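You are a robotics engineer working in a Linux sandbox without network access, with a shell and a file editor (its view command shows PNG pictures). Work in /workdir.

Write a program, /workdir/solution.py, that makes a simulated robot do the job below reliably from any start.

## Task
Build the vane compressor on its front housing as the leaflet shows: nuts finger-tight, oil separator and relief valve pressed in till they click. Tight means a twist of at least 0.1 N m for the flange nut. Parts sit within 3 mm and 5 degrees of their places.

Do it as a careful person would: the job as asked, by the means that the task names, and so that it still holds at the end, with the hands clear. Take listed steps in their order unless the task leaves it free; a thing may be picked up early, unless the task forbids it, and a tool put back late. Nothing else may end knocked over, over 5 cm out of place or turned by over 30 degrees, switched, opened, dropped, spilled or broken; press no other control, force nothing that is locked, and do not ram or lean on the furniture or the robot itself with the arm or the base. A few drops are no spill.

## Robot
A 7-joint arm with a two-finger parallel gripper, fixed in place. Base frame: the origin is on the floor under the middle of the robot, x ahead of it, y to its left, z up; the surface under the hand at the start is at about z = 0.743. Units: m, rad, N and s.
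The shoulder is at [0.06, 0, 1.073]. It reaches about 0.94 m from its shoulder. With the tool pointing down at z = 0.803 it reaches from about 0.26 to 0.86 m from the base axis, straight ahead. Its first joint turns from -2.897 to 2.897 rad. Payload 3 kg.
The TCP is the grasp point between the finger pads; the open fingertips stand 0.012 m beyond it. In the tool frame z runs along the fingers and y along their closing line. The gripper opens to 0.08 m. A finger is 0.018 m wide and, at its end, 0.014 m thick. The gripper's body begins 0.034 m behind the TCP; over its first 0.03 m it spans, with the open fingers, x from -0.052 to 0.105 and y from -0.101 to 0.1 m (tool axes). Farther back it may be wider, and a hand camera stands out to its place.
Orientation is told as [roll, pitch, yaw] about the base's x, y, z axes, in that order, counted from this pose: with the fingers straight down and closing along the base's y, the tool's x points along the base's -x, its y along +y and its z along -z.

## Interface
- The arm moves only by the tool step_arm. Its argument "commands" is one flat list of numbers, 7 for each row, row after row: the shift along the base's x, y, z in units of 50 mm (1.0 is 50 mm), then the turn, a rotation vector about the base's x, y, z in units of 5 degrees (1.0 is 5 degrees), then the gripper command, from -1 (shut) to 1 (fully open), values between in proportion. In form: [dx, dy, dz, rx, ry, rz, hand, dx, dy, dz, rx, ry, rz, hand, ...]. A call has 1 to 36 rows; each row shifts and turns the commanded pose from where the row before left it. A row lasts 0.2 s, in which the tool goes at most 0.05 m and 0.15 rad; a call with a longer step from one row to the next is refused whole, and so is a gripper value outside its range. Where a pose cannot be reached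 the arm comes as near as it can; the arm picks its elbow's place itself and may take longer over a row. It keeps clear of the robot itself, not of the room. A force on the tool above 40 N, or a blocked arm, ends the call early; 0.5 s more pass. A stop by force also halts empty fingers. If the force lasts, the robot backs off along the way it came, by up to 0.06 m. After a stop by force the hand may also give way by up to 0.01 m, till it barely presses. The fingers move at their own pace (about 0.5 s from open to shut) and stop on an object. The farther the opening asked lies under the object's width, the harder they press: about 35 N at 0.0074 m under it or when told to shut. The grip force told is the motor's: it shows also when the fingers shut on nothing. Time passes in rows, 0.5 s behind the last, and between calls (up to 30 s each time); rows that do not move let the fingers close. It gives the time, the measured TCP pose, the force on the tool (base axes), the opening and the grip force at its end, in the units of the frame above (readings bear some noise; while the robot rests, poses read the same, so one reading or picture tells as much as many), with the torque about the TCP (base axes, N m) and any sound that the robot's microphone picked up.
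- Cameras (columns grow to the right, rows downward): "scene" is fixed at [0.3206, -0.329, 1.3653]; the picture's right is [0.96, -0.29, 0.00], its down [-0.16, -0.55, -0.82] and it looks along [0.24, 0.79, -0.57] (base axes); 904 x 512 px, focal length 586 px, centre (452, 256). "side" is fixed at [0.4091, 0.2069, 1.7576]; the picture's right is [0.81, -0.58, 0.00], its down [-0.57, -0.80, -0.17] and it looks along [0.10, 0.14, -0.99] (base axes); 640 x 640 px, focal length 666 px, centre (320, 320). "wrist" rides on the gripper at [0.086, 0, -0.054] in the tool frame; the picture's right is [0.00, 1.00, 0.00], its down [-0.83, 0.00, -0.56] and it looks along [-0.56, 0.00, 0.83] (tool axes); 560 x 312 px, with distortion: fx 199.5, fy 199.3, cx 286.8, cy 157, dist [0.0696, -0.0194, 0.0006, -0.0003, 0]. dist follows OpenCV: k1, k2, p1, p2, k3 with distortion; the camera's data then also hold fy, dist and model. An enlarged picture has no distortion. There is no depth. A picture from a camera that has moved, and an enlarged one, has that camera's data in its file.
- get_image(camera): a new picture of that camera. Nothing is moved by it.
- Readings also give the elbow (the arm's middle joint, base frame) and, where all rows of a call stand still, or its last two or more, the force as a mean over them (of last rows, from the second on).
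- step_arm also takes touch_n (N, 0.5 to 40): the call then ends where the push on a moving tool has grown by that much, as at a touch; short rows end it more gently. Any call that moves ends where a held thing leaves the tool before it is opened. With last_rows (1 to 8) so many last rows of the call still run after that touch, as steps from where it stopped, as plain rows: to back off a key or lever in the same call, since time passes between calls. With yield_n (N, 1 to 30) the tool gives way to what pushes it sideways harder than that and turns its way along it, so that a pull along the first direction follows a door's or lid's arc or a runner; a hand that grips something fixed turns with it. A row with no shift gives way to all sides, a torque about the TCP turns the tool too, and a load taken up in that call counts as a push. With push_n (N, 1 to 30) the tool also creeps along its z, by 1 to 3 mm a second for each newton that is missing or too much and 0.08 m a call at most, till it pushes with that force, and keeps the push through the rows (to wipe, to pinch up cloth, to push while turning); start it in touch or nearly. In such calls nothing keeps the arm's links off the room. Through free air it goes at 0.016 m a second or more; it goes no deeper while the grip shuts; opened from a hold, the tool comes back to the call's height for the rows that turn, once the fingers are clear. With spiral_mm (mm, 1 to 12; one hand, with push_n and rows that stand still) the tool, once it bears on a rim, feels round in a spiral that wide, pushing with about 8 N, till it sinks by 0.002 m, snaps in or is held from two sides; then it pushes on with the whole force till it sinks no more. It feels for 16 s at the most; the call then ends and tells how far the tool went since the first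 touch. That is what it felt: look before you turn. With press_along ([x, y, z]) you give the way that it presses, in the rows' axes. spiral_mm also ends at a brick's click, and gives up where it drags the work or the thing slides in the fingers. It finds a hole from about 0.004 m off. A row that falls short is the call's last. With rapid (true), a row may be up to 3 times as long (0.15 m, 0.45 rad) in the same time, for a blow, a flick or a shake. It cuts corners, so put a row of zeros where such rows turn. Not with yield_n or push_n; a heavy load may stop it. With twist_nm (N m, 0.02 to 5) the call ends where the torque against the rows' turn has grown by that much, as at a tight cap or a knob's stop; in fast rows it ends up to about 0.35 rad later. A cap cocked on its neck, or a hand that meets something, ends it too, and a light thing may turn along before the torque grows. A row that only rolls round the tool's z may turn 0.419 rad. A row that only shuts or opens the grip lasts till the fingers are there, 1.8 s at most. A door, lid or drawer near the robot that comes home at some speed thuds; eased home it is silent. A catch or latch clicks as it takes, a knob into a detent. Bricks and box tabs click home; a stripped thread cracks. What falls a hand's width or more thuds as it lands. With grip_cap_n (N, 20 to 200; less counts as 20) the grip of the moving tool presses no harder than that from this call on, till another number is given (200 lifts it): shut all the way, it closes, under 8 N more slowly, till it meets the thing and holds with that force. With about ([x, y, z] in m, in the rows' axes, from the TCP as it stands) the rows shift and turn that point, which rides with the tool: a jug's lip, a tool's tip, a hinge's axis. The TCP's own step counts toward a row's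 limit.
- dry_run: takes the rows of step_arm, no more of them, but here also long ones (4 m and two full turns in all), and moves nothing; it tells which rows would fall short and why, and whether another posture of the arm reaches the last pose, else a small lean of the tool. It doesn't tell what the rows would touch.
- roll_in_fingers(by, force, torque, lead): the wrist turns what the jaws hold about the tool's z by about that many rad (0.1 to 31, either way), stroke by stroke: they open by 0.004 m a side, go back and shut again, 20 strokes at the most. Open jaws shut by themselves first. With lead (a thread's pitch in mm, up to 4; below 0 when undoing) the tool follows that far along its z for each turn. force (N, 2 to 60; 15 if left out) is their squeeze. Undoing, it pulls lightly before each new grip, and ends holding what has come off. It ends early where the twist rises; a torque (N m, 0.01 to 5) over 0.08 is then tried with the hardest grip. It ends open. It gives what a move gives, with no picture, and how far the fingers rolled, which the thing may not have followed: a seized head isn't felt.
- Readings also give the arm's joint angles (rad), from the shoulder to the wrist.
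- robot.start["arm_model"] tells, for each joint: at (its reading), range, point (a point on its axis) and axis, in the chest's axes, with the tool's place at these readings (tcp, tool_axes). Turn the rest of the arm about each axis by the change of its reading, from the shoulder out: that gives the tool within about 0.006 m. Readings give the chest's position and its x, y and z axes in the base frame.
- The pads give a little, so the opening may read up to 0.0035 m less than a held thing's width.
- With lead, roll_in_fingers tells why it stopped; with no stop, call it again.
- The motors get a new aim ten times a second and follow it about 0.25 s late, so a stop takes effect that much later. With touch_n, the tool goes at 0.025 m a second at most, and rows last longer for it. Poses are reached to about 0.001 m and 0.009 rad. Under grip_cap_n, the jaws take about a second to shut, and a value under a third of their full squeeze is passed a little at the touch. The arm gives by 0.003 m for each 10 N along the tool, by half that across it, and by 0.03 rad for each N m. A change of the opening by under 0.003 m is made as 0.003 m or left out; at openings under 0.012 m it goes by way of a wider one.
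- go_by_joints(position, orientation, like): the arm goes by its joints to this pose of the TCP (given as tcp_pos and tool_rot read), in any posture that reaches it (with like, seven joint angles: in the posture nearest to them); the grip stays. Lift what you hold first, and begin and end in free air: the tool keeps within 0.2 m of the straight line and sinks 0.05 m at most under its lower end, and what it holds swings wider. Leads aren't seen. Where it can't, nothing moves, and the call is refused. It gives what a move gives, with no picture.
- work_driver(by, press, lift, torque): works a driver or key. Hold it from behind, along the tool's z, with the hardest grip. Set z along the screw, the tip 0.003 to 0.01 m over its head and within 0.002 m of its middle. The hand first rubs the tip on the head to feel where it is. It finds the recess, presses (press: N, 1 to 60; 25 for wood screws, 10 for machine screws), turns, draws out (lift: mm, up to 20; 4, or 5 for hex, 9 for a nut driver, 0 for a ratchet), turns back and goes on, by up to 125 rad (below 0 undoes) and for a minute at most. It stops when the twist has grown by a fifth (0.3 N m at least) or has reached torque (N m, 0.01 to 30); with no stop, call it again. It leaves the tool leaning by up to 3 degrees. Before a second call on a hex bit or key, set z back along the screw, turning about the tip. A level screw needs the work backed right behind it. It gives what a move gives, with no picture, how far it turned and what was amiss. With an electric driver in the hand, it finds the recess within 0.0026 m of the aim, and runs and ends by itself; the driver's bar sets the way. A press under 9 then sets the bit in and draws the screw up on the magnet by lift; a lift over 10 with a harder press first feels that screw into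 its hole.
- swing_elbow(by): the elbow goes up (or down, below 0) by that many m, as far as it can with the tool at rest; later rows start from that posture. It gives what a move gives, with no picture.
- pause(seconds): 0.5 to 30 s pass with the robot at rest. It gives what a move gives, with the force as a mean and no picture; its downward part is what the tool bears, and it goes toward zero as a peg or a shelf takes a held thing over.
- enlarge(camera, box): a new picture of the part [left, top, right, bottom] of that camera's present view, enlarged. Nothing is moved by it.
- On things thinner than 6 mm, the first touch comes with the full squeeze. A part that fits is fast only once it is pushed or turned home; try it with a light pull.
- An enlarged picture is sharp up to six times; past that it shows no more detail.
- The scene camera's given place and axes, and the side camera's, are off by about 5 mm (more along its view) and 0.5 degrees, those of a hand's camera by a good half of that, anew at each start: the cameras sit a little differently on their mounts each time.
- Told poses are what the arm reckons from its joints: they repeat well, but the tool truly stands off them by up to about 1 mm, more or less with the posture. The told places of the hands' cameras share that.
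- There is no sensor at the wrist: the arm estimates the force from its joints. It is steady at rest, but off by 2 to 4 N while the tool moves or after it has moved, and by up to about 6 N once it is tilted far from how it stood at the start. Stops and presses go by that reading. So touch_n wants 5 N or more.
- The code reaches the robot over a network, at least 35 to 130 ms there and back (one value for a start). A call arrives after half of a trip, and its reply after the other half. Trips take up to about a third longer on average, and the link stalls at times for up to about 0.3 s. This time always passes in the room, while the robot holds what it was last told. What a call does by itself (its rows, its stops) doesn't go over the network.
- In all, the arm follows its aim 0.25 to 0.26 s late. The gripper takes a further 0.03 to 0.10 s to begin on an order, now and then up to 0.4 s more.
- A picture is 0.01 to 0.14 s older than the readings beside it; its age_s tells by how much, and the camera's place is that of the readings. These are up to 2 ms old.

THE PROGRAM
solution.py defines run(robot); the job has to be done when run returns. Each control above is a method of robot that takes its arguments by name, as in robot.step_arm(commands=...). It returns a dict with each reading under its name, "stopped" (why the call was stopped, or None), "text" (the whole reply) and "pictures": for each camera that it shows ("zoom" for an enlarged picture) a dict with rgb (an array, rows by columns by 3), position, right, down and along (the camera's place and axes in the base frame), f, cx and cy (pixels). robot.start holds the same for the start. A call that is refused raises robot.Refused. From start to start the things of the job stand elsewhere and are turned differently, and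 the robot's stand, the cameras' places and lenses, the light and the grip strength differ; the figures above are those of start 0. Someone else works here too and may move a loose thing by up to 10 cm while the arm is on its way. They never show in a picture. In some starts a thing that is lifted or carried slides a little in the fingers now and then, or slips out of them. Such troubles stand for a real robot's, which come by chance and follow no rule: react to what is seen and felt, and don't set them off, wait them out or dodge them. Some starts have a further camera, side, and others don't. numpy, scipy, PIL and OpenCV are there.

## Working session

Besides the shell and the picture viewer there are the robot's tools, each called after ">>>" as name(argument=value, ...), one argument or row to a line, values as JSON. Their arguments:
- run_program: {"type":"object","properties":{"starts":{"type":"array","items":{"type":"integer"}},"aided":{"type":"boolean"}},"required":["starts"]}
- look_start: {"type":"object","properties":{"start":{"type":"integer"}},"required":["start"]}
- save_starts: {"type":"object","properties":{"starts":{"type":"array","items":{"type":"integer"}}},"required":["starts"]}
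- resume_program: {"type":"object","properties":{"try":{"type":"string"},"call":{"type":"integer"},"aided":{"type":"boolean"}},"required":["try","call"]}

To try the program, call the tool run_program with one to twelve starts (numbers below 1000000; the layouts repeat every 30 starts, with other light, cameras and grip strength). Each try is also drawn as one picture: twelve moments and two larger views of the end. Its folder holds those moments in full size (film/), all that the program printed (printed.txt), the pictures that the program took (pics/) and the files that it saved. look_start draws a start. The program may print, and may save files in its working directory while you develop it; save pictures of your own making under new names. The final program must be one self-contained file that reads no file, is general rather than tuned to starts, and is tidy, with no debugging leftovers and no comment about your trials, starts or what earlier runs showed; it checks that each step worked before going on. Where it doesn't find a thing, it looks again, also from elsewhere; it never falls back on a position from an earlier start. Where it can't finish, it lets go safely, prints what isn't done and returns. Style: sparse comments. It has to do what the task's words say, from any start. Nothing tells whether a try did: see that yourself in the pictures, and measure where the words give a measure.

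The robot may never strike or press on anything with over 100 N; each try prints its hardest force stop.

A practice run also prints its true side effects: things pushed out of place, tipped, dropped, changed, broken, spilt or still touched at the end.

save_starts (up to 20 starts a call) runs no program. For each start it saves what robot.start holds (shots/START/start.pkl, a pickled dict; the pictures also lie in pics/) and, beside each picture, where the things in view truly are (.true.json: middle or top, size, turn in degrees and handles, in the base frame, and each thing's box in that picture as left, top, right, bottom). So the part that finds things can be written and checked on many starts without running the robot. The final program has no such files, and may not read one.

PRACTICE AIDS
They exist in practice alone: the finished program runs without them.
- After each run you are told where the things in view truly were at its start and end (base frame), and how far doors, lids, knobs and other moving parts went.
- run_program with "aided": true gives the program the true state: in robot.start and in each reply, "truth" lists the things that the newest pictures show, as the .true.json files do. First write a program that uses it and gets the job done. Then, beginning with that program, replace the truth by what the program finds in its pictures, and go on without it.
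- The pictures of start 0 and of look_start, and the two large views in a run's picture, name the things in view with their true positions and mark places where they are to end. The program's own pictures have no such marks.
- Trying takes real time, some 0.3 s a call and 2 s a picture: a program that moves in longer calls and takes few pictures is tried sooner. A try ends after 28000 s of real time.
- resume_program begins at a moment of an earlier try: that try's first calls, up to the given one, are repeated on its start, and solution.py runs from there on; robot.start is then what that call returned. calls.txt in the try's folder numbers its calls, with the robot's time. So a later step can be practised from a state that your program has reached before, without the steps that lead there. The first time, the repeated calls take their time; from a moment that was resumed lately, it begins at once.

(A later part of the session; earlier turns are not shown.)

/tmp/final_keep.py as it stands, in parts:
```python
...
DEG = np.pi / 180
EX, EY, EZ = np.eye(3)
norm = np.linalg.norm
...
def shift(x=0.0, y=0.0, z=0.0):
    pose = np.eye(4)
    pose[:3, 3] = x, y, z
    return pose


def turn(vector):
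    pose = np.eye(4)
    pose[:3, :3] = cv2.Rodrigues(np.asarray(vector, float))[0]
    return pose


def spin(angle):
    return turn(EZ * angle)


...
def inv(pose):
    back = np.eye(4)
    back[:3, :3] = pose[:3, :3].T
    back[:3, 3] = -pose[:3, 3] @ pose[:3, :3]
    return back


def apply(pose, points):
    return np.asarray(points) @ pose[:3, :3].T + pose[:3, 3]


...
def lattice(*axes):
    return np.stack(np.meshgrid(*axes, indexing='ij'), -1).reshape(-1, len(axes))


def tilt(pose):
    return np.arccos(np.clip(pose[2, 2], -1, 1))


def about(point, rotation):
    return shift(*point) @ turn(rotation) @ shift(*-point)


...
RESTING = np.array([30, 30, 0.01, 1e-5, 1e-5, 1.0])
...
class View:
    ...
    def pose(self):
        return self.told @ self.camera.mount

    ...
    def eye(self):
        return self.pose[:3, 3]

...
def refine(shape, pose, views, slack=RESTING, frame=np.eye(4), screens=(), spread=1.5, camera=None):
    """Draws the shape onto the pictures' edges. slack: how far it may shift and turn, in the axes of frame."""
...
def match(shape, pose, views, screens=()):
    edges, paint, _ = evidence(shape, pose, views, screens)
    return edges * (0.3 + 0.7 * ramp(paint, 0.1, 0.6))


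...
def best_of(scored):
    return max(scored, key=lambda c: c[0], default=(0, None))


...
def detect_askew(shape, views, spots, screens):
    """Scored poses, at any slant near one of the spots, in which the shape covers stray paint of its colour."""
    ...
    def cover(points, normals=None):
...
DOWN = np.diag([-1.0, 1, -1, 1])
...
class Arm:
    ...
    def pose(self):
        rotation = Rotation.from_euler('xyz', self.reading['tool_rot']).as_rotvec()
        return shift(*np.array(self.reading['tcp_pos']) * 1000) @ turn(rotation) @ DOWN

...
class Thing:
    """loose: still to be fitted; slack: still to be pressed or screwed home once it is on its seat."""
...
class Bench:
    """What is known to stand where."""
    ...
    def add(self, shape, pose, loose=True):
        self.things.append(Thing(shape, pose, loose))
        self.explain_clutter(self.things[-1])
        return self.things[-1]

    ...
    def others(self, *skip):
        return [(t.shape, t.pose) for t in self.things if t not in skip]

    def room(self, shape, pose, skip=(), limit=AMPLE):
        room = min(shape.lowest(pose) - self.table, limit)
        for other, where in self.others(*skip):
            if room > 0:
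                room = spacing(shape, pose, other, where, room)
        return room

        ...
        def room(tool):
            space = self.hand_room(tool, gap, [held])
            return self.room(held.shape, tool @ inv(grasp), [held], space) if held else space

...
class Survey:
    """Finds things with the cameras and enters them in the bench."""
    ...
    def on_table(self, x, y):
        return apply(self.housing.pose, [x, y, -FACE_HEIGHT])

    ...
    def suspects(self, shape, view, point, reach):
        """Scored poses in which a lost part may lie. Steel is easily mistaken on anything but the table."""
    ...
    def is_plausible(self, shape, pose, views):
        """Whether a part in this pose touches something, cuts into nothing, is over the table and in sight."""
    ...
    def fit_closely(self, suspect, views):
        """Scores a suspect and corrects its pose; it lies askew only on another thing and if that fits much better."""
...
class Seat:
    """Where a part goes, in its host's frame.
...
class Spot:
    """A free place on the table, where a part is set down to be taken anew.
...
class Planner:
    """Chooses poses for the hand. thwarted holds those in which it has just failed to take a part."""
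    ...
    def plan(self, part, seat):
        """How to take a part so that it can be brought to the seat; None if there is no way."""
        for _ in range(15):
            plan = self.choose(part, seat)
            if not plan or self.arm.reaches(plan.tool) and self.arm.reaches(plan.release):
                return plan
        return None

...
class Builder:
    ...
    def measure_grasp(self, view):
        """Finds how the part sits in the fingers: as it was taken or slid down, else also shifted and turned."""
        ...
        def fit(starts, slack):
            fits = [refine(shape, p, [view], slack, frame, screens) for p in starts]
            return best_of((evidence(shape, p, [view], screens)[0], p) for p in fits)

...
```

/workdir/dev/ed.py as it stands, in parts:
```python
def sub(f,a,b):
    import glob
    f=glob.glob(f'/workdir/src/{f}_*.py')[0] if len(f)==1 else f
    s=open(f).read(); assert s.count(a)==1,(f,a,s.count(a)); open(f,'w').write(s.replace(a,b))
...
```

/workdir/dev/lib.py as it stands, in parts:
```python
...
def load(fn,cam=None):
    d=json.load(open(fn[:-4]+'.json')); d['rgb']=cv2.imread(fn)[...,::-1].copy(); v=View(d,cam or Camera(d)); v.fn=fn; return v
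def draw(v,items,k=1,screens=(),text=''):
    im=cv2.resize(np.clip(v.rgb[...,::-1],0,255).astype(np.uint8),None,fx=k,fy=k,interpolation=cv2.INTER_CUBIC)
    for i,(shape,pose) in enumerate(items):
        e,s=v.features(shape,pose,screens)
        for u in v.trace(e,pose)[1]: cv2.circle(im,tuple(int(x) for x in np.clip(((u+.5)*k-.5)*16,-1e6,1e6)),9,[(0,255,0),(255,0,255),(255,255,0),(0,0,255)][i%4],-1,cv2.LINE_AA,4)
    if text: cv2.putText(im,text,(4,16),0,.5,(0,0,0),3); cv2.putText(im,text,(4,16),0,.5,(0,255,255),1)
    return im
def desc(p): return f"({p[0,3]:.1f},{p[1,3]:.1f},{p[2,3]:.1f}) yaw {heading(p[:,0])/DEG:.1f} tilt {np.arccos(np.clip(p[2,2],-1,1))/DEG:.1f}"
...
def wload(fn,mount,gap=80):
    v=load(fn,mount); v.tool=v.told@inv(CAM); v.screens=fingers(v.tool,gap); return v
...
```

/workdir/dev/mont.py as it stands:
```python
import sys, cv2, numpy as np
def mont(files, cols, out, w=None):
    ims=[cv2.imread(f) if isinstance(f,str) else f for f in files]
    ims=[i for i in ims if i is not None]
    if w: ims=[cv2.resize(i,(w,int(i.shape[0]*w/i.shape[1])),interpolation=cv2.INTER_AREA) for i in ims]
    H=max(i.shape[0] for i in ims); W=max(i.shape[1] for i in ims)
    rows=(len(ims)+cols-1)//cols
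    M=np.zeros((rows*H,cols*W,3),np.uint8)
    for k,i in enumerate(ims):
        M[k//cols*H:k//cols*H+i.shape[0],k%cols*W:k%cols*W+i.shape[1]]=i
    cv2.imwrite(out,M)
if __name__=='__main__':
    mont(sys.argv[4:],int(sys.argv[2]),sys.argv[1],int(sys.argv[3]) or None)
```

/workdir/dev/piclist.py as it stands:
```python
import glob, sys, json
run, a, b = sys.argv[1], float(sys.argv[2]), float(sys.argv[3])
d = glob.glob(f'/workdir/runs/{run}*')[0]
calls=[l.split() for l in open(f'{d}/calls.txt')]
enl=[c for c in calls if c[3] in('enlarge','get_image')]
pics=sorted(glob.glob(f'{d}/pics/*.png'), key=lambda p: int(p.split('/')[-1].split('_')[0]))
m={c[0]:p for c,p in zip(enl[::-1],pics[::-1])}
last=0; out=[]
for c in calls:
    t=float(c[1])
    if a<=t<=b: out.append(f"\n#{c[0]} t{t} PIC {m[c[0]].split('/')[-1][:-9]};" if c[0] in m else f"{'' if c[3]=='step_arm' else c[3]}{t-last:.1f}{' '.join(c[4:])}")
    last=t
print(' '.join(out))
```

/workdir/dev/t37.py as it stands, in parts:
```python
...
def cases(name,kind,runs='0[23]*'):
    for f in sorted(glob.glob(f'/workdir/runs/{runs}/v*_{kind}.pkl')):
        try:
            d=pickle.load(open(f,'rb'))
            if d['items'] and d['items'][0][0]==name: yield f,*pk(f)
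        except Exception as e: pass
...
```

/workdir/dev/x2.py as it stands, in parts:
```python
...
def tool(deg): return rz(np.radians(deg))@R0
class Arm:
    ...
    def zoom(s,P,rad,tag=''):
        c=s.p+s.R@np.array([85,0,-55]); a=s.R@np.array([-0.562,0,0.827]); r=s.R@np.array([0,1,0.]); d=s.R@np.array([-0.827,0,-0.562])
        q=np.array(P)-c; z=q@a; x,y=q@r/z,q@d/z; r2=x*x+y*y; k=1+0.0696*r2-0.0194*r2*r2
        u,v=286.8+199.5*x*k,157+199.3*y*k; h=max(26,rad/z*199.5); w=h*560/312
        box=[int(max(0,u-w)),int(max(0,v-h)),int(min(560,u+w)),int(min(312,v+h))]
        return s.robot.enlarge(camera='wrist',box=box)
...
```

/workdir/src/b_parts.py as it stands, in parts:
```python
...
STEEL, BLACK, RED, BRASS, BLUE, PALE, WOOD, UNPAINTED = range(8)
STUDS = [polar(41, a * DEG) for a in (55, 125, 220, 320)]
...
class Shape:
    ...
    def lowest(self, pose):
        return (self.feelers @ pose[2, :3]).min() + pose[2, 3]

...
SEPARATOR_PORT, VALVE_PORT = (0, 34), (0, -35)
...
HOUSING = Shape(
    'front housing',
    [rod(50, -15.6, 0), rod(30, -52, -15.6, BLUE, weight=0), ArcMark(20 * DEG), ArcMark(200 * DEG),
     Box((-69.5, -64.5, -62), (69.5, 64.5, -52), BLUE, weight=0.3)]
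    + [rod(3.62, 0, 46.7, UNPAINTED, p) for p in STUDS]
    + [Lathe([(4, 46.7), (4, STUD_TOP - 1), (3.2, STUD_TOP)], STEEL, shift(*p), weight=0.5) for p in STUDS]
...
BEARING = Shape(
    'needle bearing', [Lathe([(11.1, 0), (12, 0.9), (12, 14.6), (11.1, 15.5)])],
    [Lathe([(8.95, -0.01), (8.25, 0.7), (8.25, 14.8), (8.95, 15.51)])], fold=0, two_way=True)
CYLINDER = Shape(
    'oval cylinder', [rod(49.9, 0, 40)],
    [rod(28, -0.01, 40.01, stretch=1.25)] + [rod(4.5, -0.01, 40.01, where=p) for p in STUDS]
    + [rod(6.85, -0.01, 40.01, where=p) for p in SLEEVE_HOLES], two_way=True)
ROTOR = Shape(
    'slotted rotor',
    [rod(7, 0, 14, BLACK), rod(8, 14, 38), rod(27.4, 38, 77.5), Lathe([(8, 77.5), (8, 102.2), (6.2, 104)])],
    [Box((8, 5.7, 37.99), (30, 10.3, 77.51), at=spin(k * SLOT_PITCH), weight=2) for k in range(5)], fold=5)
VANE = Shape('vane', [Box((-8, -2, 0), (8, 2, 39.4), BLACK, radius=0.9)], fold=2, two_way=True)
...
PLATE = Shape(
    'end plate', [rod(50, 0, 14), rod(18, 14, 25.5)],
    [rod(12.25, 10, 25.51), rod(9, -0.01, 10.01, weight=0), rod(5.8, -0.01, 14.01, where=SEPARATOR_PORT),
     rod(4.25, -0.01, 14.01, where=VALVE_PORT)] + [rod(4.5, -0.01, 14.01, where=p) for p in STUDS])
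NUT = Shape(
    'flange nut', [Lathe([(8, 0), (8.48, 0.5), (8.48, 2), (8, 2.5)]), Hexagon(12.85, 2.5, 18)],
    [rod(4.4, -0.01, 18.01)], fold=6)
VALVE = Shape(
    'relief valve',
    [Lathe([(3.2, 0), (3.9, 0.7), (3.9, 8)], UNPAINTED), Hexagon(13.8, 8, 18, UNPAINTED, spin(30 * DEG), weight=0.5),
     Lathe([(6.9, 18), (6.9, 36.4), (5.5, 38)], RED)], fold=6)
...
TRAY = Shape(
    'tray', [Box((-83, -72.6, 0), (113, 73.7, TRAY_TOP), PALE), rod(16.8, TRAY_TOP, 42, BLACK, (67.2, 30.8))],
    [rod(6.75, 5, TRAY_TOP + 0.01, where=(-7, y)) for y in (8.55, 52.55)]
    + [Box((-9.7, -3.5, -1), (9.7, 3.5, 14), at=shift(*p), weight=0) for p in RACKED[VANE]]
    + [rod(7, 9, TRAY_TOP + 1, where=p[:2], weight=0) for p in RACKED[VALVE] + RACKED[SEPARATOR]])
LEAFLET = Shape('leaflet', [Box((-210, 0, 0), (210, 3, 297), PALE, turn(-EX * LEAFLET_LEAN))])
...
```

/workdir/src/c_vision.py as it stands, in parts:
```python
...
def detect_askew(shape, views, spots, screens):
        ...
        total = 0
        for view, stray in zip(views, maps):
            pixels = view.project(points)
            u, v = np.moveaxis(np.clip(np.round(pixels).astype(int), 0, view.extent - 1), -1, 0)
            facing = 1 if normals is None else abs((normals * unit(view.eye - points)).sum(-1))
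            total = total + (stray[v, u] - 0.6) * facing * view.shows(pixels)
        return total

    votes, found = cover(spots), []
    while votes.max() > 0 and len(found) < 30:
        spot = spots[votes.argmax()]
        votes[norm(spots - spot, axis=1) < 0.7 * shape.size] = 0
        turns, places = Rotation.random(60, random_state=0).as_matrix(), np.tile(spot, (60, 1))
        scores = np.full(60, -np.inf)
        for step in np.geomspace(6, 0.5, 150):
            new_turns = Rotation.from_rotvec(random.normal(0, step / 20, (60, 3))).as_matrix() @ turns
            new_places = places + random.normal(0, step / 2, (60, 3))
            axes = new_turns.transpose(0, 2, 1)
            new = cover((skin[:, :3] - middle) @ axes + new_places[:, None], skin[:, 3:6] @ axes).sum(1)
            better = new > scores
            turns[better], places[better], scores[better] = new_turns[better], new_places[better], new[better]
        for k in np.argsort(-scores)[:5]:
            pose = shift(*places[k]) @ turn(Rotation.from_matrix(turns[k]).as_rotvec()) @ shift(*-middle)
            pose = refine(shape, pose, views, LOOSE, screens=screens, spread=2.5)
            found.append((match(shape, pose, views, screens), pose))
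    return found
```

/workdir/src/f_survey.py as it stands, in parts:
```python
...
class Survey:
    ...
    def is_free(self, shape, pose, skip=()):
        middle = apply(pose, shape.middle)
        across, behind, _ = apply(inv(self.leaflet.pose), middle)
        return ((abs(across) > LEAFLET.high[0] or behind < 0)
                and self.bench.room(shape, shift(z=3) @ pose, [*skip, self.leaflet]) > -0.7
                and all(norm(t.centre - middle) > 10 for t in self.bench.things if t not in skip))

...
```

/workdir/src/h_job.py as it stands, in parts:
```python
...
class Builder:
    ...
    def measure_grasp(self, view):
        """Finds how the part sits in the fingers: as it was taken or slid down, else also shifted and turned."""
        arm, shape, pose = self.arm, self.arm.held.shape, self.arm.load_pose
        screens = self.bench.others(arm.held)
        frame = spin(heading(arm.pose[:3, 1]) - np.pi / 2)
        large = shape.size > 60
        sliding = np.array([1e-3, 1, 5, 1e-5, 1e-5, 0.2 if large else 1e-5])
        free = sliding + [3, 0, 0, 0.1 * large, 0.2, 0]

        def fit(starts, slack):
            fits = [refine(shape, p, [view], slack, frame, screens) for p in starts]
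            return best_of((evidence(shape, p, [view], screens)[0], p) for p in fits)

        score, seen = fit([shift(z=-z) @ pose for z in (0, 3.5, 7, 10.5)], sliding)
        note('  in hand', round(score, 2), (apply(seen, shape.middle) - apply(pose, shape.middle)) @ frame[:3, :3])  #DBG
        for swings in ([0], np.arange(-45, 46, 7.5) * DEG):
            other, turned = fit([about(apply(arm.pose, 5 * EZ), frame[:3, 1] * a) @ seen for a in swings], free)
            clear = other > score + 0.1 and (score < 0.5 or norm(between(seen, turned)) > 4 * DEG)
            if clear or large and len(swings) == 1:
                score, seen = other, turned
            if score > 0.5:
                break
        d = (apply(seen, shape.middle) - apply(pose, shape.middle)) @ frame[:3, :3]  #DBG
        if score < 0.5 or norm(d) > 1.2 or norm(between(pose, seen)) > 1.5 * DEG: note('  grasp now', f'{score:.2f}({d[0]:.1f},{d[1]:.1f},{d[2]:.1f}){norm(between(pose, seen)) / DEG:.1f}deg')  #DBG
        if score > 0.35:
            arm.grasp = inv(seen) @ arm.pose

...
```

```bash
cd /workdir/dev; cat > t41.py <<'E'
from lib import *
def show(*a,**k): pass
CASES={20:dict(xy=(635.5,56),yaw=-85,T=732.5,cal=(592,603,613,623,649,651,666,668,673,676),search=(669,671,678,679),close=(668,666,663),gaps={663:0,592:20,603:20,613:20,623:20}),
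       21:dict(xy=(375,615),yaw=-35,T=747.5,cal=(718,728,738,748,783,786,789,791),search=(790,793,795),close=(791,786,789),gaps={783:0,718:20,728:20,738:20,748:20})}
class FakeArm:
    def reaches(self,t): return True
    def fails_at(self,t): return False
def state(n):
    c=CASES[n]; P=f'/workdir/runs/037_start{n}/pics/'
    cam=load(sorted(glob.glob(P+'*zoom.png'))[0]).camera
    L=lambda k: wload(P+f'{k:03d}_zoom.png',cam,c['gaps'].get(k,80))
    pl=shift(*c['xy'],c['T']+102)@spin(c['yaw']*DEG); vs=[L(k) for k in c['cal']]
    nuts=lambda:[(NUT,pl@shift(*s[:2],14)) for s in STUDS]
    for sp in (4,3,2,1): pl=refine(PLATE,pl,vs,RESTING,spread=sp,camera=cam,screens=nuts())
    print(desc(pl),match(PLATE,pl,vs,nuts()),cam.mount[:3,3])
    b=Bench(); b.table=c['T']; a=FakeArm(); a.aim=vs[-1].tool; s=Survey(a,b)
    H=pl@shift(z=-40); s.housing=b.add(HOUSING,H,False); b.add(CYLINDER,H,False); b.add(PLATE,pl,False); b.add(BEARING,pl@shift(z=10),False); b.add(ROTOR,H@shift(z=-38),False)
    for _,p in nuts(): b.add(NUT,p@spin(-12*DEG),False)
    s.leaflet=b.add(LEAFLET,H@shift(0,200,-62),False); s.tray=b.add(TRAY,H@shift(230,-30,-62)@spin(np.pi/2),False)
    return c,L,b,s,pl
if __name__=='__main__':
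  ims=[]
  for n in (20,21):
    c,L,b,s,pl=state(n); pt=apply(pl,[0,-35,-102])
    sv=[L(k) for k in c['search']]; cv=[L(k) for k in c['close']]
    for v in sv: print(v.fn[-12:],v.f,[(round(x,2),desc(inv(pl)@p)) for x,p in s.suspects(VALVE,v,pt,220)[:3]])
    spots = pt + lattice(*[np.arange(-120, 121, 3)] * 2, np.arange(2, 135, 3))
    f=sorted(detect_askew(VALVE,sv,spots,b.others()),key=lambda c:-c[0])
    print('askew',[(round(x,2),desc(inv(pl)@p),s.is_plausible(VALVE,p,sv)) for x,p in f])
    f=sorted(detect_askew(VALVE,cv,spots,b.others()),key=lambda c:-c[0])
    print('askew close',[(round(x,2),desc(inv(pl)@p),s.is_plausible(VALVE,p,sv)) for x,p in f])
    ims.append(np.hstack([draw(v,[(VALVE,f[0][1])],1,b.others()) for v in cv]))
  cv2.imwrite('/tmp/m.png',np.vstack(ims))
E
python3 t41.py
```

```text
(635.0,57.0,834.5) yaw -85.3 tilt 0.0 0.5604436940819567 [ 0.77 -1.93 -4.91]
669_zoom.png 334.2 [(np.float64(0.45), '(-80.2,-41.6,-102.0) yaw 95.9 tilt 0.0'), (np.float64(0.16), '(-129.4,-36.7,-95.1) yaw -10.8 tilt 90.0'), (np.float64(0.14), '(-75.8,-40.9,-64.0) yaw -84.3 tilt 180.0')]
671_zoom.png 860.3 []
678_zoom.png 329.3 [(np.float64(0.17), '(-0.7,-69.7,-85.1) yaw -10.7 tilt 90.0'), (np.float64(0.25), '(15.6,-29.6,20.9) yaw -10.8 tilt 90.0'), (np.float64(0.23), '(-17.0,-65.6,20.9) yaw -11.4 tilt 90.0')]
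679_zoom.png 578.5 [(np.float64(0.06), '(144.9,-38.3,-95.1) yaw -10.8 tilt 90.0'), (np.float64(0.04), '(36.5,-102.3,-95.1) yaw -10.9 tilt 90.0'), (np.float64(0.13), '(12.7,-35.6,-85.1) yaw -11.0 tilt 90.0')]
askew [(np.float64(0.31), '(-42.8,-37.5,46.8) yaw 96.6 tilt 123.9', np.True_), (np.float64(0.31), '(-42.8,-37.5,46.9) yaw 95.0 tilt 123.8', np.True_), (np.float64(0.31), '(-42.2,-37.2,47.8) yaw 93.6 tilt 125.7', np.True_), (np.float64(0.3), '(-42.2,-37.2,47.7) yaw 95.0 tilt 125.8', np.True_), (np.float64(0.28), '(-45.6,-38.8,38.4) yaw 99.3 tilt 109.3', np.True_), (np.float64(0.2), '(24.9,-37.2,-9.0) yaw 115.9 tilt 172.2', np.False_), (np.float64(0.2), '(26.8,-36.2,-6.0) yaw 119.9 tilt 168.8', np.False_), (np.float64(0.18), '(25.9,-36.7,-10.9) yaw 118.9 tilt 170.9', np.False_), (np.float64(0.1), '(31.0,-38.2,-14.0) yaw 128.6 tilt 152.4', np.False_), (np.float64(0.09), '(31.7,-37.6,-13.5) yaw 154.9 tilt 153.8', np.False_), (np.float64(0.08), '(10.3,-32.2,22.0) yaw -162.9 tilt 179.6', np.False_), (np.float64(0.05), '(10.6,-33.9,12.9) yaw 165.4 tilt 151.7', np.False_), (np.float64(0.05), '(40.4,-37.1,-33.7) yaw 157.6 tilt 164.6', np.False_), (np.float64(0.05), '(22.5,-40.5,14.5) yaw -173.1 tilt 175.3', np.False_), (np.float64(0.04), '(41.5,-35.8,-38.8) yaw 140.8 tilt 172.7', np.False_), (np.float64(0.03), '(32.8,-35.1,-26.7) yaw 172.9 tilt 173.7', np.False_), (np.float64(0.02), '(41.6,-35.8,-35.3) yaw 151.1 tilt 177.0', np.False_), (np.float64(0.02), '(41.9,-35.4,-35.7) yaw 128.8 tilt 176.0', np.False_), (np.float64(0.0), '(52.4,-44.3,-125.7) yaw -105.8 tilt 76.8', np.False_), (np.float64(0.0), '(96.3,-42.4,-94.3) yaw 134.5 tilt 142.5', np.False_), (np.float64(0.0), '(52.6,-46.2,-124.5) yaw -108.2 tilt 77.8', np.False_), (np.float64(0.0), '(87.8,-20.3,-104.1) yaw 173.6 tilt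 123.9', np.False_), (np.float64(0.0), '(52.9,-44.9,-124.2) yaw -106.7 tilt 76.3', np.False_), (np.float64(0.0), '(105.8,-39.7,-107.5) yaw -86.5 tilt 93.3', np.False_), (np.float64(0.0), '(95.4,-46.0,-87.9) yaw 81.6 tilt 137.8', np.False_), (np.float64(0.0), '(95.0,-58.4,-108.2) yaw -15.8 tilt 91.2', np.False_), (np.float64(0.0), '(103.6,-26.5,-105.0) yaw 116.8 tilt 96.1', np.False_), (np.float64(0.0), '(67.1,-55.3,-127.8) yaw 76.3 tilt 36.7', np.False_), (np.float64(0.0), '(21.0,-36.7,3.0) yaw 156.3 tilt 166.6', np.False_), (np.float64(0.0), '(19.0,-37.2,8.2) yaw 135.7 tilt 165.4', np.False_)]
askew close [(np.float64(0.27), '(-43.1,-35.9,45.7) yaw -57.7 tilt 119.1', np.True_), (np.float64(0.26), '(-42.9,-35.7,46.4) yaw -2.2 tilt 120.2', np.True_), (np.float64(0.26), '(-45.5,-32.7,39.7) yaw -47.5 tilt 107.2', np.True_), (np.float64(0.25), '(-43.2,-35.3,45.2) yaw -27.8 tilt 117.9', np.True_), (np.float64(0.24), '(-42.3,-38.5,47.1) yaw 113.7 tilt 123.7', np.True_), (np.float64(0.23), '(-44.3,-33.3,42.4) yaw -45.5 tilt 112.5', np.True_), (np.float64(0.23), '(-42.7,-37.9,46.4) yaw 86.2 tilt 122.4', np.True_), (np.float64(0.21), '(-42.6,-32.8,45.9) yaw -32.9 tilt 120.2', np.True_), (np.float64(0.21), '(-41.1,-35.4,48.7) yaw -47.3 tilt 127.0', np.True_), (np.float64(0.19), '(-41.0,-40.6,47.8) yaw 98.3 tilt 126.0', np.True_)]
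(373.9,614.9,849.5) yaw -35.5 tilt 0.0 0.6501792213016617 [ 0.54 -1.9   2.64]
790_zoom.png 337.8 [(np.float64(0.12), '(38.5,-56.1,-54.0) yaw -111.4 tilt 180.0'), (np.float64(0.55), '(-0.9,-49.7,20.9) yaw -26.8 tilt 90.0'), (np.float64(0.31), '(0.7,-25.6,14.0) yaw 43.0 tilt 0.0')]
793_zoom.png 331.0 [(np.float64(0.11), '(41.5,15.0,-85.1) yaw -26.9 tilt 90.0'), (np.float64(0.61), '(-1.1,-49.3,20.9) yaw -26.5 tilt 90.0'), (np.float64(0.2), '(34.6,3.5,20.9) yaw -26.9 tilt 90.0')]
795_zoom.png 331.1 [(np.float64(0.12), '(-15.2,-47.7,-85.1) yaw -26.9 tilt 90.0'), (np.float64(0.62), '(-1.7,-49.6,20.9) yaw -27.4 tilt 90.0'), (np.float64(0.37), '(29.3,-4.6,20.9) yaw -26.8 tilt 90.0')]
askew [(np.float64(0.6), '(-1.2,-49.7,21.6) yaw -23.5 tilt 90.4', np.True_), (np.float64(0.6), '(-1.2,-49.7,21.6) yaw -24.4 tilt 90.4', np.True_), (np.float64(0.6), '(-1.2,-49.7,21.5) yaw -24.5 tilt 90.4', np.True_), (np.float64(0.59), '(-1.2,-49.7,21.5) yaw -24.7 tilt 90.4', np.True_), (np.float64(0.59), '(-1.2,-49.6,21.6) yaw -23.5 tilt 90.5', np.True_), (np.float64(0.58), '(-1.2,-49.7,21.6) yaw -32.8 tilt 90.5', np.True_), (np.float64(0.55), '(-1.2,-49.7,21.6) yaw -32.6 tilt 90.5', np.True_), (np.float64(0.45), '(-2.5,-48.9,22.7) yaw -24.7 tilt 92.2', np.True_), (np.float64(0.44), '(-2.2,-49.0,24.4) yaw -32.7 tilt 95.5', np.True_), (np.float64(0.44), '(-2.3,-49.1,23.9) yaw -14.8 tilt 94.6', np.True_)]
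askew close [(np.float64(0.57), '(-1.3,-49.6,21.6) yaw -8.8 tilt 91.0', np.True_), (np.float64(0.57), '(-1.3,-49.6,21.5) yaw -14.0 tilt 90.7', np.True_), (np.float64(0.57), '(-1.3,-49.6,21.6) yaw 147.0 tilt 91.0', np.True_), (np.float64(0.26), '(27.7,-2.3,28.2) yaw 157.5 tilt 102.3', np.True_), (np.float64(0.23), '(26.2,-1.4,27.4) yaw -21.8 tilt 100.2', np.True_), (np.float64(0.1), '(20.1,-41.9,-42.5) yaw -75.0 tilt 87.1', np.False_), (np.float64(0.06), '(24.1,-46.9,-39.6) yaw -9.9 tilt 94.2', np.False_), (np.float64(0.04), '(17.9,-41.1,-29.1) yaw -40.1 tilt 96.8', np.False_), (np.float64(0.04), '(18.2,-46.9,-43.5) yaw -35.8 tilt 88.5', np.False_), (np.float64(0.03), '(24.9,-44.6,-42.6) yaw -20.7 tilt 92.1', np.False_), (np.float64(0.03), '(23.0,-46.9,-37.6) yaw 141.2 tilt 87.8', np.False_), (np.float64(0.02), '(25.5,-42.6,-45.2) yaw -31.0 tilt 89.9', np.False_), (np.float64(0.0), '(50.0,-0.9,-21.1) yaw 177.5 tilt 123.6', np.False_), (np.float64(0.0), '(48.1,0.7,-22.0) yaw -178.3 tilt 121.8', np.False_), (np.float64(0.0), '(51.7,-1.8,-23.6) yaw 175.3 tilt 124.3', np.False_), (np.float64(0.0), '(19.0,-42.7,-44.7) yaw -21.9 tilt 89.0', np.False_), (np.float64(0.0), '(51.0,1.7,-30.5) yaw -176.8 tilt 121.7', np.False_), (np.float64(0.0), '(59.0,3.4,-46.5) yaw -177.2 tilt 121.6', np.False_), (np.float64(0.0), '(29.7,-41.0,-68.0) yaw -45.3 tilt 91.0', np.False_), (np.float64(0.0), '(31.9,-38.0,-70.4) yaw -50.1 tilt 90.1', np.False_), (np.float64(0.0), '(35.3,-41.0,-70.0) yaw -35.1 tilt 92.2', np.False_), (np.float64(0.0), '(32.6,-41.7,-72.7) yaw -39.2 tilt 91.8', np.False_), (np.float64(0.0), '(39.1,-33.9,-92.1) yaw -60.4 tilt 88.7', np.False_), (np.float64(0.0), '(73.9,1.5,-78.9) yaw 177.2 tilt 123.1', np.False_), (np.float64(0.0), '(35.2,-36.8,-90.0) yaw -60.0 tilt 89.8', np.False_),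 (np.float64(0.0), '(47.2,-43.8,-94.1) yaw -17.9 tilt 94.5', np.False_), (np.float64(0.0), '(40.6,-38.0,-95.8) yaw -47.9 tilt 90.9', np.False_), (np.float64(0.0), '(45.3,0.4,-16.7) yaw -168.6 tilt 122.7', np.False_), (np.float64(0.0), '(43.7,2.6,-20.4) yaw -10.6 tilt 118.7', np.False_), (np.float64(0.0), '(49.6,-0.9,-20.1) yaw 156.3 tilt 122.2', np.False_)]
```

View /tmp/m.png

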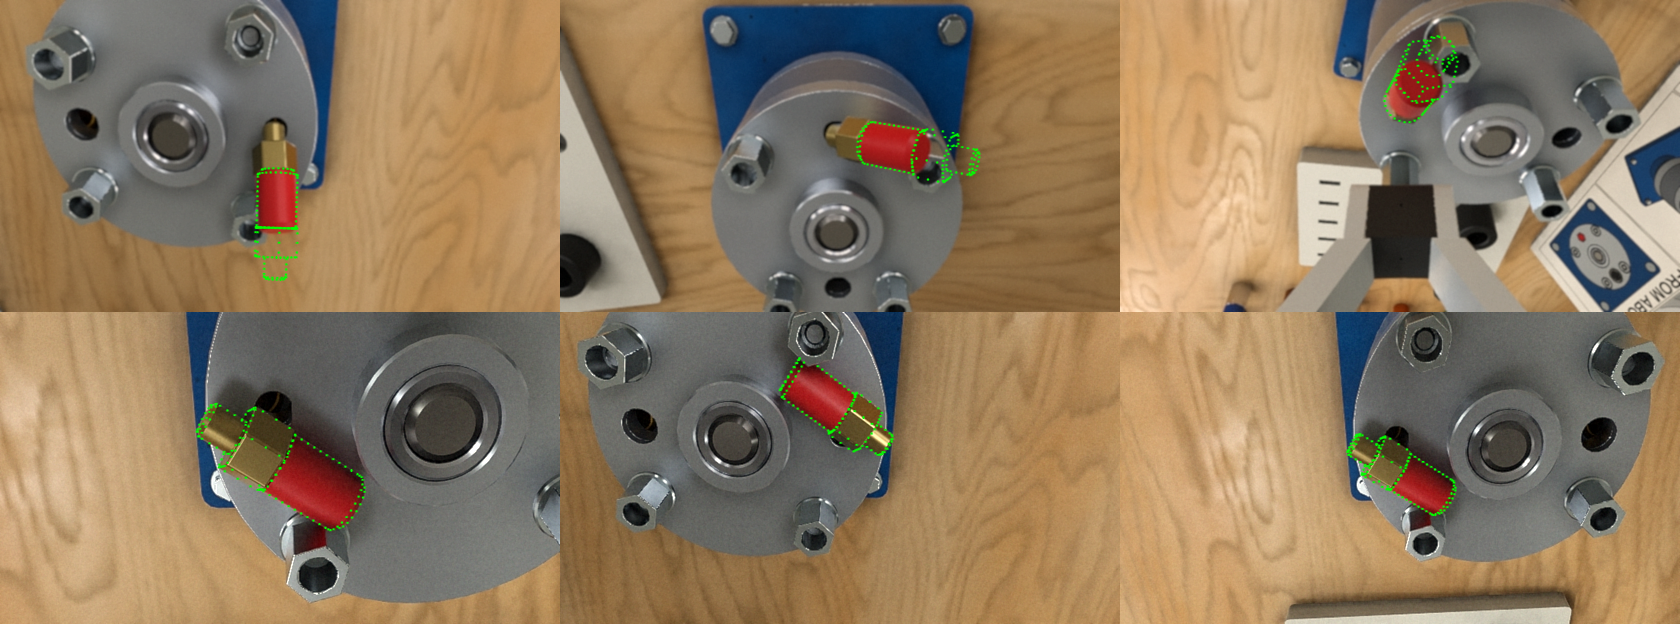

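```bash
cd /workdir/dev; cat > t42.py <<'E'
from t41 import *
import lib
lib.show=lambda *a,**k:None
c,L,b,s,pl=state(21); pt=apply(pl,[0,-35,-102])
sv=[L(k) for k in c['search']]; cv=[L(k) for k in c['close']]
sc,p=best_of(s.suspects(VALVE,sv[0],pt,220))
t=Thing(VALVE,p); b.things.append(t)
print('room',[round(b.room(VALVE,shift(z=z)@p,[t]),1) for z in (0,2,3,5)], match(VALVE,p,cv[:1],b.others(t)))
for k in (1,2): s.fit_closely(t,cv[:k])
print('room',[round(b.room(VALVE,shift(z=z)@t.pose,[t]),1) for z in (0,2,3,5)])
pln=Planner(s.arm,b)
seat=Seat(VALVE,b.things[2],shift(*VALVE_PORT,6),8,(8,2.2))
for place in (seat,Spot(VALVE,s.on_table(-100,-200),100*DEG)):
    t0=time.time(); q=pln.plan(t,place); print(time.time()-t0, q and (q.cost,desc(q.grasp.pose@DOWN),q.opening,tilt(q.tool@DOWN)/DEG))
E
python3 t42.py; python3 piclist.py 037_start21 1255 1300
```

```text
(373.9,614.9,849.5) yaw -35.5 tilt 0.0 0.6499372626605446 [ 0.55 -1.9   2.64]
room [np.float64(-0.0), np.float64(0.8), np.float64(0.8), np.float64(0.8)] 0.5416242154468107
  confirm relief valve [0.58] (-1.1,-49.6,61.0) yaw -33.4 tilt 90.0
  confirm relief valve [0.61] (-1.3,-49.6,61.0) yaw -33.1 tilt 90.0
room [np.float64(-0.0), np.float64(0.6), np.float64(0.6), np.float64(0.6)]
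0.42041778564453125 None
2.6716341972351074 (np.float64(7.006248688677292), '(1.8,9.2,19.0) yaw -30.0 tilt 90.0', np.float64(52.0), np.float64(0.7749833331054837))
4.6 
#729 t1256.0 PIC 786; dry_run0.4 6.2 
#732 t1262.6 PIC 789; 
#733 t1263.0 PIC 790; 
#734 t1264.9 PIC 791; 5.2 
#736 t1270.2 PIC 793; 5.5 
#738 t1275.8 PIC 795; dry_run2.5 4.2 
#741 t1282.5 PIC 798; dry_run0.1 2.0 
#744 t1284.7 PIC 802; 2.0 
#746 t1286.7 PIC 804; 2.3 
#748 t1289.0 PIC 806; 2.0 
#750 t1291.1 PIC 808; dry_run0.2 1.9 
#753 t1293.3 PIC 811; dry_run0.1 2.2 
#756 t1295.7 PIC 814; 2.6 
#758 t1298.4 PIC 816;
```

```bash
cd /workdir/dev; cat ed.py; cat > /tmp/e.py <<'E'
from ed import *
sub('c','''    votes, found = cover(spots), []
    while votes.max() > 0 and len(found) < 30:
''','''    # The paint alone does not tell one end from the other.
    flips = [np.eye(4)] if shape.two_way else [np.eye(4), turn(EX * np.pi)]
    votes, found = cover(spots), []
    while votes.max() > 0 and len(found) < 30 * len(flips):
''')
sub('c','''        for k in np.argsort(-scores)[:5]:
            pose = shift(*places[k]) @ turn(Rotation.from_matrix(turns[k]).as_rotvec()) @ shift(*-middle)
''','''        for k, flip in itertools.product(np.argsort(-scores)[:5], flips):
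            pose = shift(*places[k]) @ turn(Rotation.from_matrix(turns[k]).as_rotvec()) @ flip @ shift(*-middle)
''')
E
PYTHONPATH=. python3 /tmp/e.py
cat > t43.py <<'E'
from t41 import *
import lib
lib.show=lambda *a,**k:None
for n,search,close in ((20,(669,678,681),(668,666)),(20,(646,649,651),(646,649))):
    c,L,b,s,pl=state(n); pt=apply(pl,[0,-35,-102])
    sv=[L(k) for k in search]; cv=[L(k) for k in close]
    spots = pt + lattice(*[np.arange(-120, 121, 3)] * 2, np.arange(2, 135, 3))
    f=sorted(detect_askew(VALVE,sv,spots,b.others()),key=lambda c:-c[0])
    print([v.f for v in sv],'askew',[(round(float(x),2),desc(inv(pl)@p),bool(s.is_plausible(VALVE,p,sv))) for x,p in f[:5]])
    t=Thing(VALVE,f[0][1]); b.things.append(t)
    for k in (1,2): s.fit_closely(t,cv[:k])
    print('room',[round(b.room(VALVE,shift(z=z)@t.pose,[t]),1) for z in (0,2,3,5)])
    pln=Planner(s.arm,b)
    seat=Seat(VALVE,b.things[2],shift(*VALVE_PORT,6),8,(8,2.2))
    for place in (seat,Spot(VALVE,s.on_table(-100,-200),100*DEG)):
        t0=time.time(); q=pln.plan(t,place); print(time.time()-t0, q and (q.cost,desc(q.grasp.pose@DOWN),q.opening,tilt(q.tool@DOWN)/DEG))
E
python3 t43.py
```

```text
def sub(f,a,b):
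    import glob
    f=glob.glob(f'/workdir/src/{f}_*.py')[0] if len(f)==1 else f
    s=open(f).read(); assert s.count(a)==1,(f,a,s.count(a)); open(f,'w').write(s.replace(a,b))
def between(f,a,z,b):
    import glob
    f=glob.glob(f'/workdir/src/{f}_*.py')[0]
    s=open(f).read(); assert s.count(a)==1,(f,a,s.count(a)); i=s.index(a); j=s.index(z,i) if z else len(s); open(f,'w').write(s[:i]+b+s[j:])
(635.0,57.0,834.5) yaw -85.3 tilt 0.0 0.5604436940819567 [ 0.77 -1.93 -4.91]
[334.2, 329.3, 723.3] askew [(0.61, '(1.3,-33.7,13.9) yaw 114.7 tilt 49.8', True), (0.61, '(1.3,-33.7,13.9) yaw 114.3 tilt 49.7', True), (0.61, '(1.3,-33.8,14.0) yaw -64.4 tilt 49.8', True), (0.61, '(1.3,-33.8,14.0) yaw -64.4 tilt 49.8', True), (0.61, '(1.3,-33.7,13.9) yaw 114.3 tilt 49.7', True)]
  confirm relief valve [0.58] (1.3,-34.0,53.9) yaw 114.6 tilt 49.8
  confirm relief valve [0.61] (1.5,-34.0,53.9) yaw 114.9 tilt 49.8
room [np.float64(-0.3), np.float64(0.1), np.float64(0.4), np.float64(2.4)]
1.152470588684082 (np.float64(1.6791514206298213), '(-0.6,-0.3,36.8) yaw 30.0 tilt 10.0', 28, np.float64(41.41449397768552))
3.6002964973449707 (np.float64(5.741876364663278), '(-9.3,0.0,27.1) yaw 0.0 tilt 45.0', 28, np.float64(4.803489477056611))
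(635.0,57.0,834.5) yaw -85.3 tilt 0.0 0.5604436940819567 [ 0.77 -1.93 -4.91]
[415.1, 486.3, 486.0] askew [(0.59, '(2.2,-35.5,13.9) yaw -122.1 tilt 46.4', True), (0.57, '(2.2,-35.5,13.9) yaw -78.4 tilt 46.2', True), (0.57, '(2.2,-35.5,13.9) yaw 58.0 tilt 46.3', True), (0.57, '(2.2,-35.5,13.9) yaw 57.9 tilt 46.3', True), (0.57, '(2.1,-35.5,13.9) yaw -78.4 tilt 46.1', True)]
  confirm relief valve [0.57] (2.2,-35.9,53.9) yaw -123.0 tilt 46.4
  confirm relief valve [0.57] (2.1,-35.5,53.9) yaw -121.9 tilt 46.4
room [np.float64(-0.0), np.float64(0.0), np.float64(0.6), np.float64(2.6)]
0.6007645130157471 (np.float64(1.1621785134868563), '(0.0,0.0,35.5) yaw 45.0 tilt 0.0', 28, np.float64(46.36052723369034))
3.1268310546875 (np.float64(5.460791968571598), '(-9.3,0.0,27.1) yaw 0.0 tilt 45.0', 28, np.float64(3.809907311127489))
```

```bash
cd /workdir/dev; cat > /tmp/e.py <<'E'
from ed import *
sub('f','''        across, behind, _ = apply(inv(self.leaflet.pose), middle)
''','''        across, behind, _ = apply(inv(self.leaflet.pose), middle)
        # A part may seem to cut a little into what it leans on; less is allowed where it is easily mistaken.
        doubtful = (shape.paint == STEEL or shape is VANE) and shape.lowest(pose) > self.bench.table + 5
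''')
sub('f','''[*skip, self.leaflet]) > -0.7
''','''[*skip, self.leaflet]) > (-0.7 if doubtful else -2.5)
''')
sub('h','''        score, seen = fit([shift(z=-z) @ pose for z in (0, 3.5, 7, 10.5)], sliding)
''','''        score, seen = fit([shift(z=-z) @ pose for z in np.arange(-3.5, 22, 3.5)], sliding)
''')
E
PYTHONPATH=. python3 /tmp/e.py
cat > t44.py <<'E'
from lib import *
import lib
lib.show=lambda *a,**k:None
P='/workdir/runs/037_start21/pics/'
cam=load(P+'041_zoom.png').camera
T=747.5
H=shift(374,615.5,T+62)@spin(-35*DEG)
vs=[wload(P+f'{k:03d}_zoom.png',cam,30) for k in (154,193,371,391)]
C=H
for sp in (4,2,1): C=refine(CYLINDER,C,vs,RESTING,spread=sp,camera=cam)
print(desc(C),match(CYLINDER,C,vs),cam.mount[:3,3])
class A:
    @property
    def load_pose(s): return s.pose@inv(s.grasp)
b=Builder.__new__(Builder); b.arm=a=A(); b.bench=Bench(); b.bench.add(HOUSING,C,False); b.bench.add(CYLINDER,C,False); a.held=b.bench.add(ROTOR,C)
for z0 in (93.5,97.5):
  a.grasp=shift(z=z0)@DOWN
  for k in (166,174,177,187):
    v=wload(P+f'{k:03d}_zoom.png',cam,15.6); a.pose=v.tool
    b.measure_grasp(v); print(k,desc(inv(C)@v.tool@DOWN),'grasp',desc(a.grasp@DOWN))
E
python3 t44.py
```

```text
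(373.7,615.7,809.5) yaw -35.0 tilt 0.0 0.5860115896598582 [ 0.67 -1.07  2.63]
  in hand 0.5 [  0.     0.28 -18.01]
  grasp now 0.74(3.3,1.3,-18.8)4.6deg
166 (0.2,0.4,113.2) yaw 71.7 tilt 0.2 grasp (0.6,-0.1,112.4) yaw -2.4 tilt 3.9
  in hand 0.2 [ 0.    1.26 -0.32]
  grasp now 0.33(23.0,1.0,8.5)27.3deg
174 (0.4,-0.6,109.3) yaw 71.8 tilt 0.1 grasp (0.6,-0.1,112.4) yaw -2.4 tilt 3.9
  in hand 0.18 [  0.    -0.18 -22.25]
  grasp now 0.33(37.7,-1.2,-21.8)31.1deg
177 (1.9,4.3,110.9) yaw 69.7 tilt 12.0 grasp (0.6,-0.1,112.4) yaw -2.4 tilt 3.9
  in hand 0.2 [  0.    -0.41 -15.52]
  grasp now 0.33(34.6,1.1,-9.6)29.0deg
187 (2.5,4.0,108.0) yaw 69.7 tilt 12.0 grasp (0.6,-0.1,112.4) yaw -2.4 tilt 3.9
  in hand 0.5 [  0.     0.25 -14.01]
  grasp now 0.74(3.3,1.3,-14.8)4.6deg
166 (0.2,0.4,113.2) yaw 71.7 tilt 0.2 grasp (0.6,-0.1,112.4) yaw -2.4 tilt 3.9
  in hand 0.2 [ 0.    1.29 -0.67]
  grasp now 0.24(-2.3,2.5,-0.2)5.6deg
174 (0.4,-0.6,109.3) yaw 71.8 tilt 0.1 grasp (0.6,-0.1,112.4) yaw -2.4 tilt 3.9
  in hand 0.18 [  0.    -0.19 -22.27]
  grasp now 0.33(37.7,-1.2,-21.8)31.0deg
177 (1.9,4.3,110.9) yaw 69.7 tilt 12.0 grasp (0.6,-0.1,112.4) yaw -2.4 tilt 3.9
  in hand 0.2 [  0.    -0.42 -15.48]
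  grasp now 0.33(35.7,1.5,-11.8)28.2deg
187 (2.5,4.0,108.0) yaw 69.7 tilt 12.0 grasp (0.6,-0.1,112.4) yaw -2.4 tilt 3.9
```

```bash
cd /workdir/dev; cat > /tmp/e.py <<'E'
from ed import *
sub('h','''        score, seen = fit([shift(z=-z) @ pose for z in np.arange(-3.5, 22, 3.5)], sliding)
''','''        score, seen = fit([shift(z=-z) @ pose for z in (0, 3.5, 7, 10.5)], sliding)
''')
sub('h','''        for swings in ([0], np.arange(-45, 46, 7.5) * DEG):
            other, turned = fit([about(apply(arm.pose, 5 * EZ), frame[:3, 1] * a) @ seen for a in swings], free)
''','''        slid = [shift(z=z) @ pose for z in range(-21, 22, 3)]
        swung = [about(apply(arm.pose, 5 * EZ), frame[:3, 1] * a * DEG) @ seen for a in np.arange(-45, 46, 7.5)]
        for starts in ([seen], slid + swung):
            other, turned = fit(starts, free)
''')
sub('h','len(swings) == 1','len(starts) == 1')
E
PYTHONPATH=. python3 /tmp/e.py; python3 t44.py
cat > t45.py <<'E'
from t37 import *
import lib
lib.show=lambda *a,**k:None; lib.note=lambda *a:None
class A:
    @property
    def load_pose(s): return s.pose@inv(s.grasp)
b=Builder.__new__(Builder); b.arm=a=A()
for name in ('needle bearing','oval cylinder','slotted rotor','valve sleeve','end plate','flange nut','relief valve','oil separator'):
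    res=[]; t0=time.time()
    for f,v,items,sc in itertools.islice(cases(name,'hover','03[0-4]*'),24):
        tool=v.screens[0][1].copy(); tool[:3,3]=(v.screens[0][1][:3,3]+v.screens[1][1][:3,3])/2
        b.bench=Bench(); b.bench.things=[Thing(s,p) for s,p in sc+items[1:]]; sh,p=items[0]; a.held=Thing(sh,p); a.pose=tool
        r=[]
        for z in (0,16,-12):
            a.grasp=inv(shift(z=z)@p)@tool; b.measure_grasp(v); r.append(norm(apply(a.load_pose,sh.middle)-apply(p,sh.middle)))
        res.append(r)
        if r[0]>1.5: print('   ',f[14:],np.round(r,1))
    res=np.array(res); print(name,len(res),'off>1.5:',(res>1.5).sum(0),'off>4:',(res>4).sum(0),round((time.time()-t0)/len(res)/3,1),'s',flush=True)
E
timeout 570 python3 t45.py
```

```text
(373.7,615.7,809.5) yaw -35.0 tilt 0.0 0.5860115896598582 [ 0.67 -1.07  2.63]
  in hand 0.28 [  0.     0.25 -11.08]
  grasp now 0.73(3.3,1.3,-18.8)4.5deg
166 (0.2,0.4,113.2) yaw 71.7 tilt 0.2 grasp (0.6,-0.1,112.4) yaw -2.3 tilt 3.9
  in hand 0.19 [ 0.    1.25 -0.51]
  grasp now 0.72(1.3,-1.1,17.7)8.1deg
174 (0.4,-0.6,109.3) yaw 71.8 tilt 0.1 grasp (4.1,-0.5,94.6) yaw -2.6 tilt 11.8
  in hand 0.71 [-0.    0.   -0.02]
177 (1.9,4.3,110.9) yaw 69.7 tilt 12.0 grasp (4.2,-0.5,94.5) yaw -2.5 tilt 11.7
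  in hand 0.69 [ 0.   -0.04  0.06]
187 (2.5,4.0,108.0) yaw 69.7 tilt 12.0 grasp (4.3,-0.4,94.4) yaw -2.4 tilt 12.0
  in hand 0.48 [  0.     0.91 -13.38]
  grasp now 0.74(3.3,1.4,-14.8)4.7deg
166 (0.2,0.4,113.2) yaw 71.7 tilt 0.2 grasp (0.6,-0.0,112.4) yaw -2.5 tilt 4.0
  in hand 0.2 [ 0.    1.2  -0.35]
  grasp now 0.72(1.2,-1.2,17.7)8.1deg
174 (0.4,-0.6,109.3) yaw 71.8 tilt 0.1 grasp (4.1,-0.5,94.6) yaw -2.6 tilt 11.8
  in hand 0.71 [-0.    0.   -0.02]
177 (1.9,4.3,110.9) yaw 69.7 tilt 12.0 grasp (4.2,-0.5,94.5) yaw -2.5 tilt 11.7
  in hand 0.69 [ 0.   -0.04  0.06]
187 (2.5,4.0,108.0) yaw 69.7 tilt 12.0 grasp (4.3,-0.4,94.4) yaw -2.4 tilt 12.0
needle bearing 24 off>1.5: [0 2 0] off>4: [0 2 0] 0.8 s
oval cylinder 18 off>1.5: [0 1 0] off>4: [0 1 0] 0.5 s
slotted rotor 22 off>1.5: [0 0 0] off>4: [0 0 0] 0.6 s
valve sleeve 24 off>1.5: [0 8 3] off>4: [0 2 0] 0.6 s
end plate 14 off>1.5: [0 0 0] off>4: [0 0 0] 0.8 s
flange nut 24 off>1.5: [0 9 2] off>4: [0 6 1] 0.7 s
relief valve 14 off>1.5: [0 0 0] off>4: [0 0 0] 0.7 s
oil separator 12 off>1.5: [0 2 1] off>4: [0 2 1] 0.9 s
```

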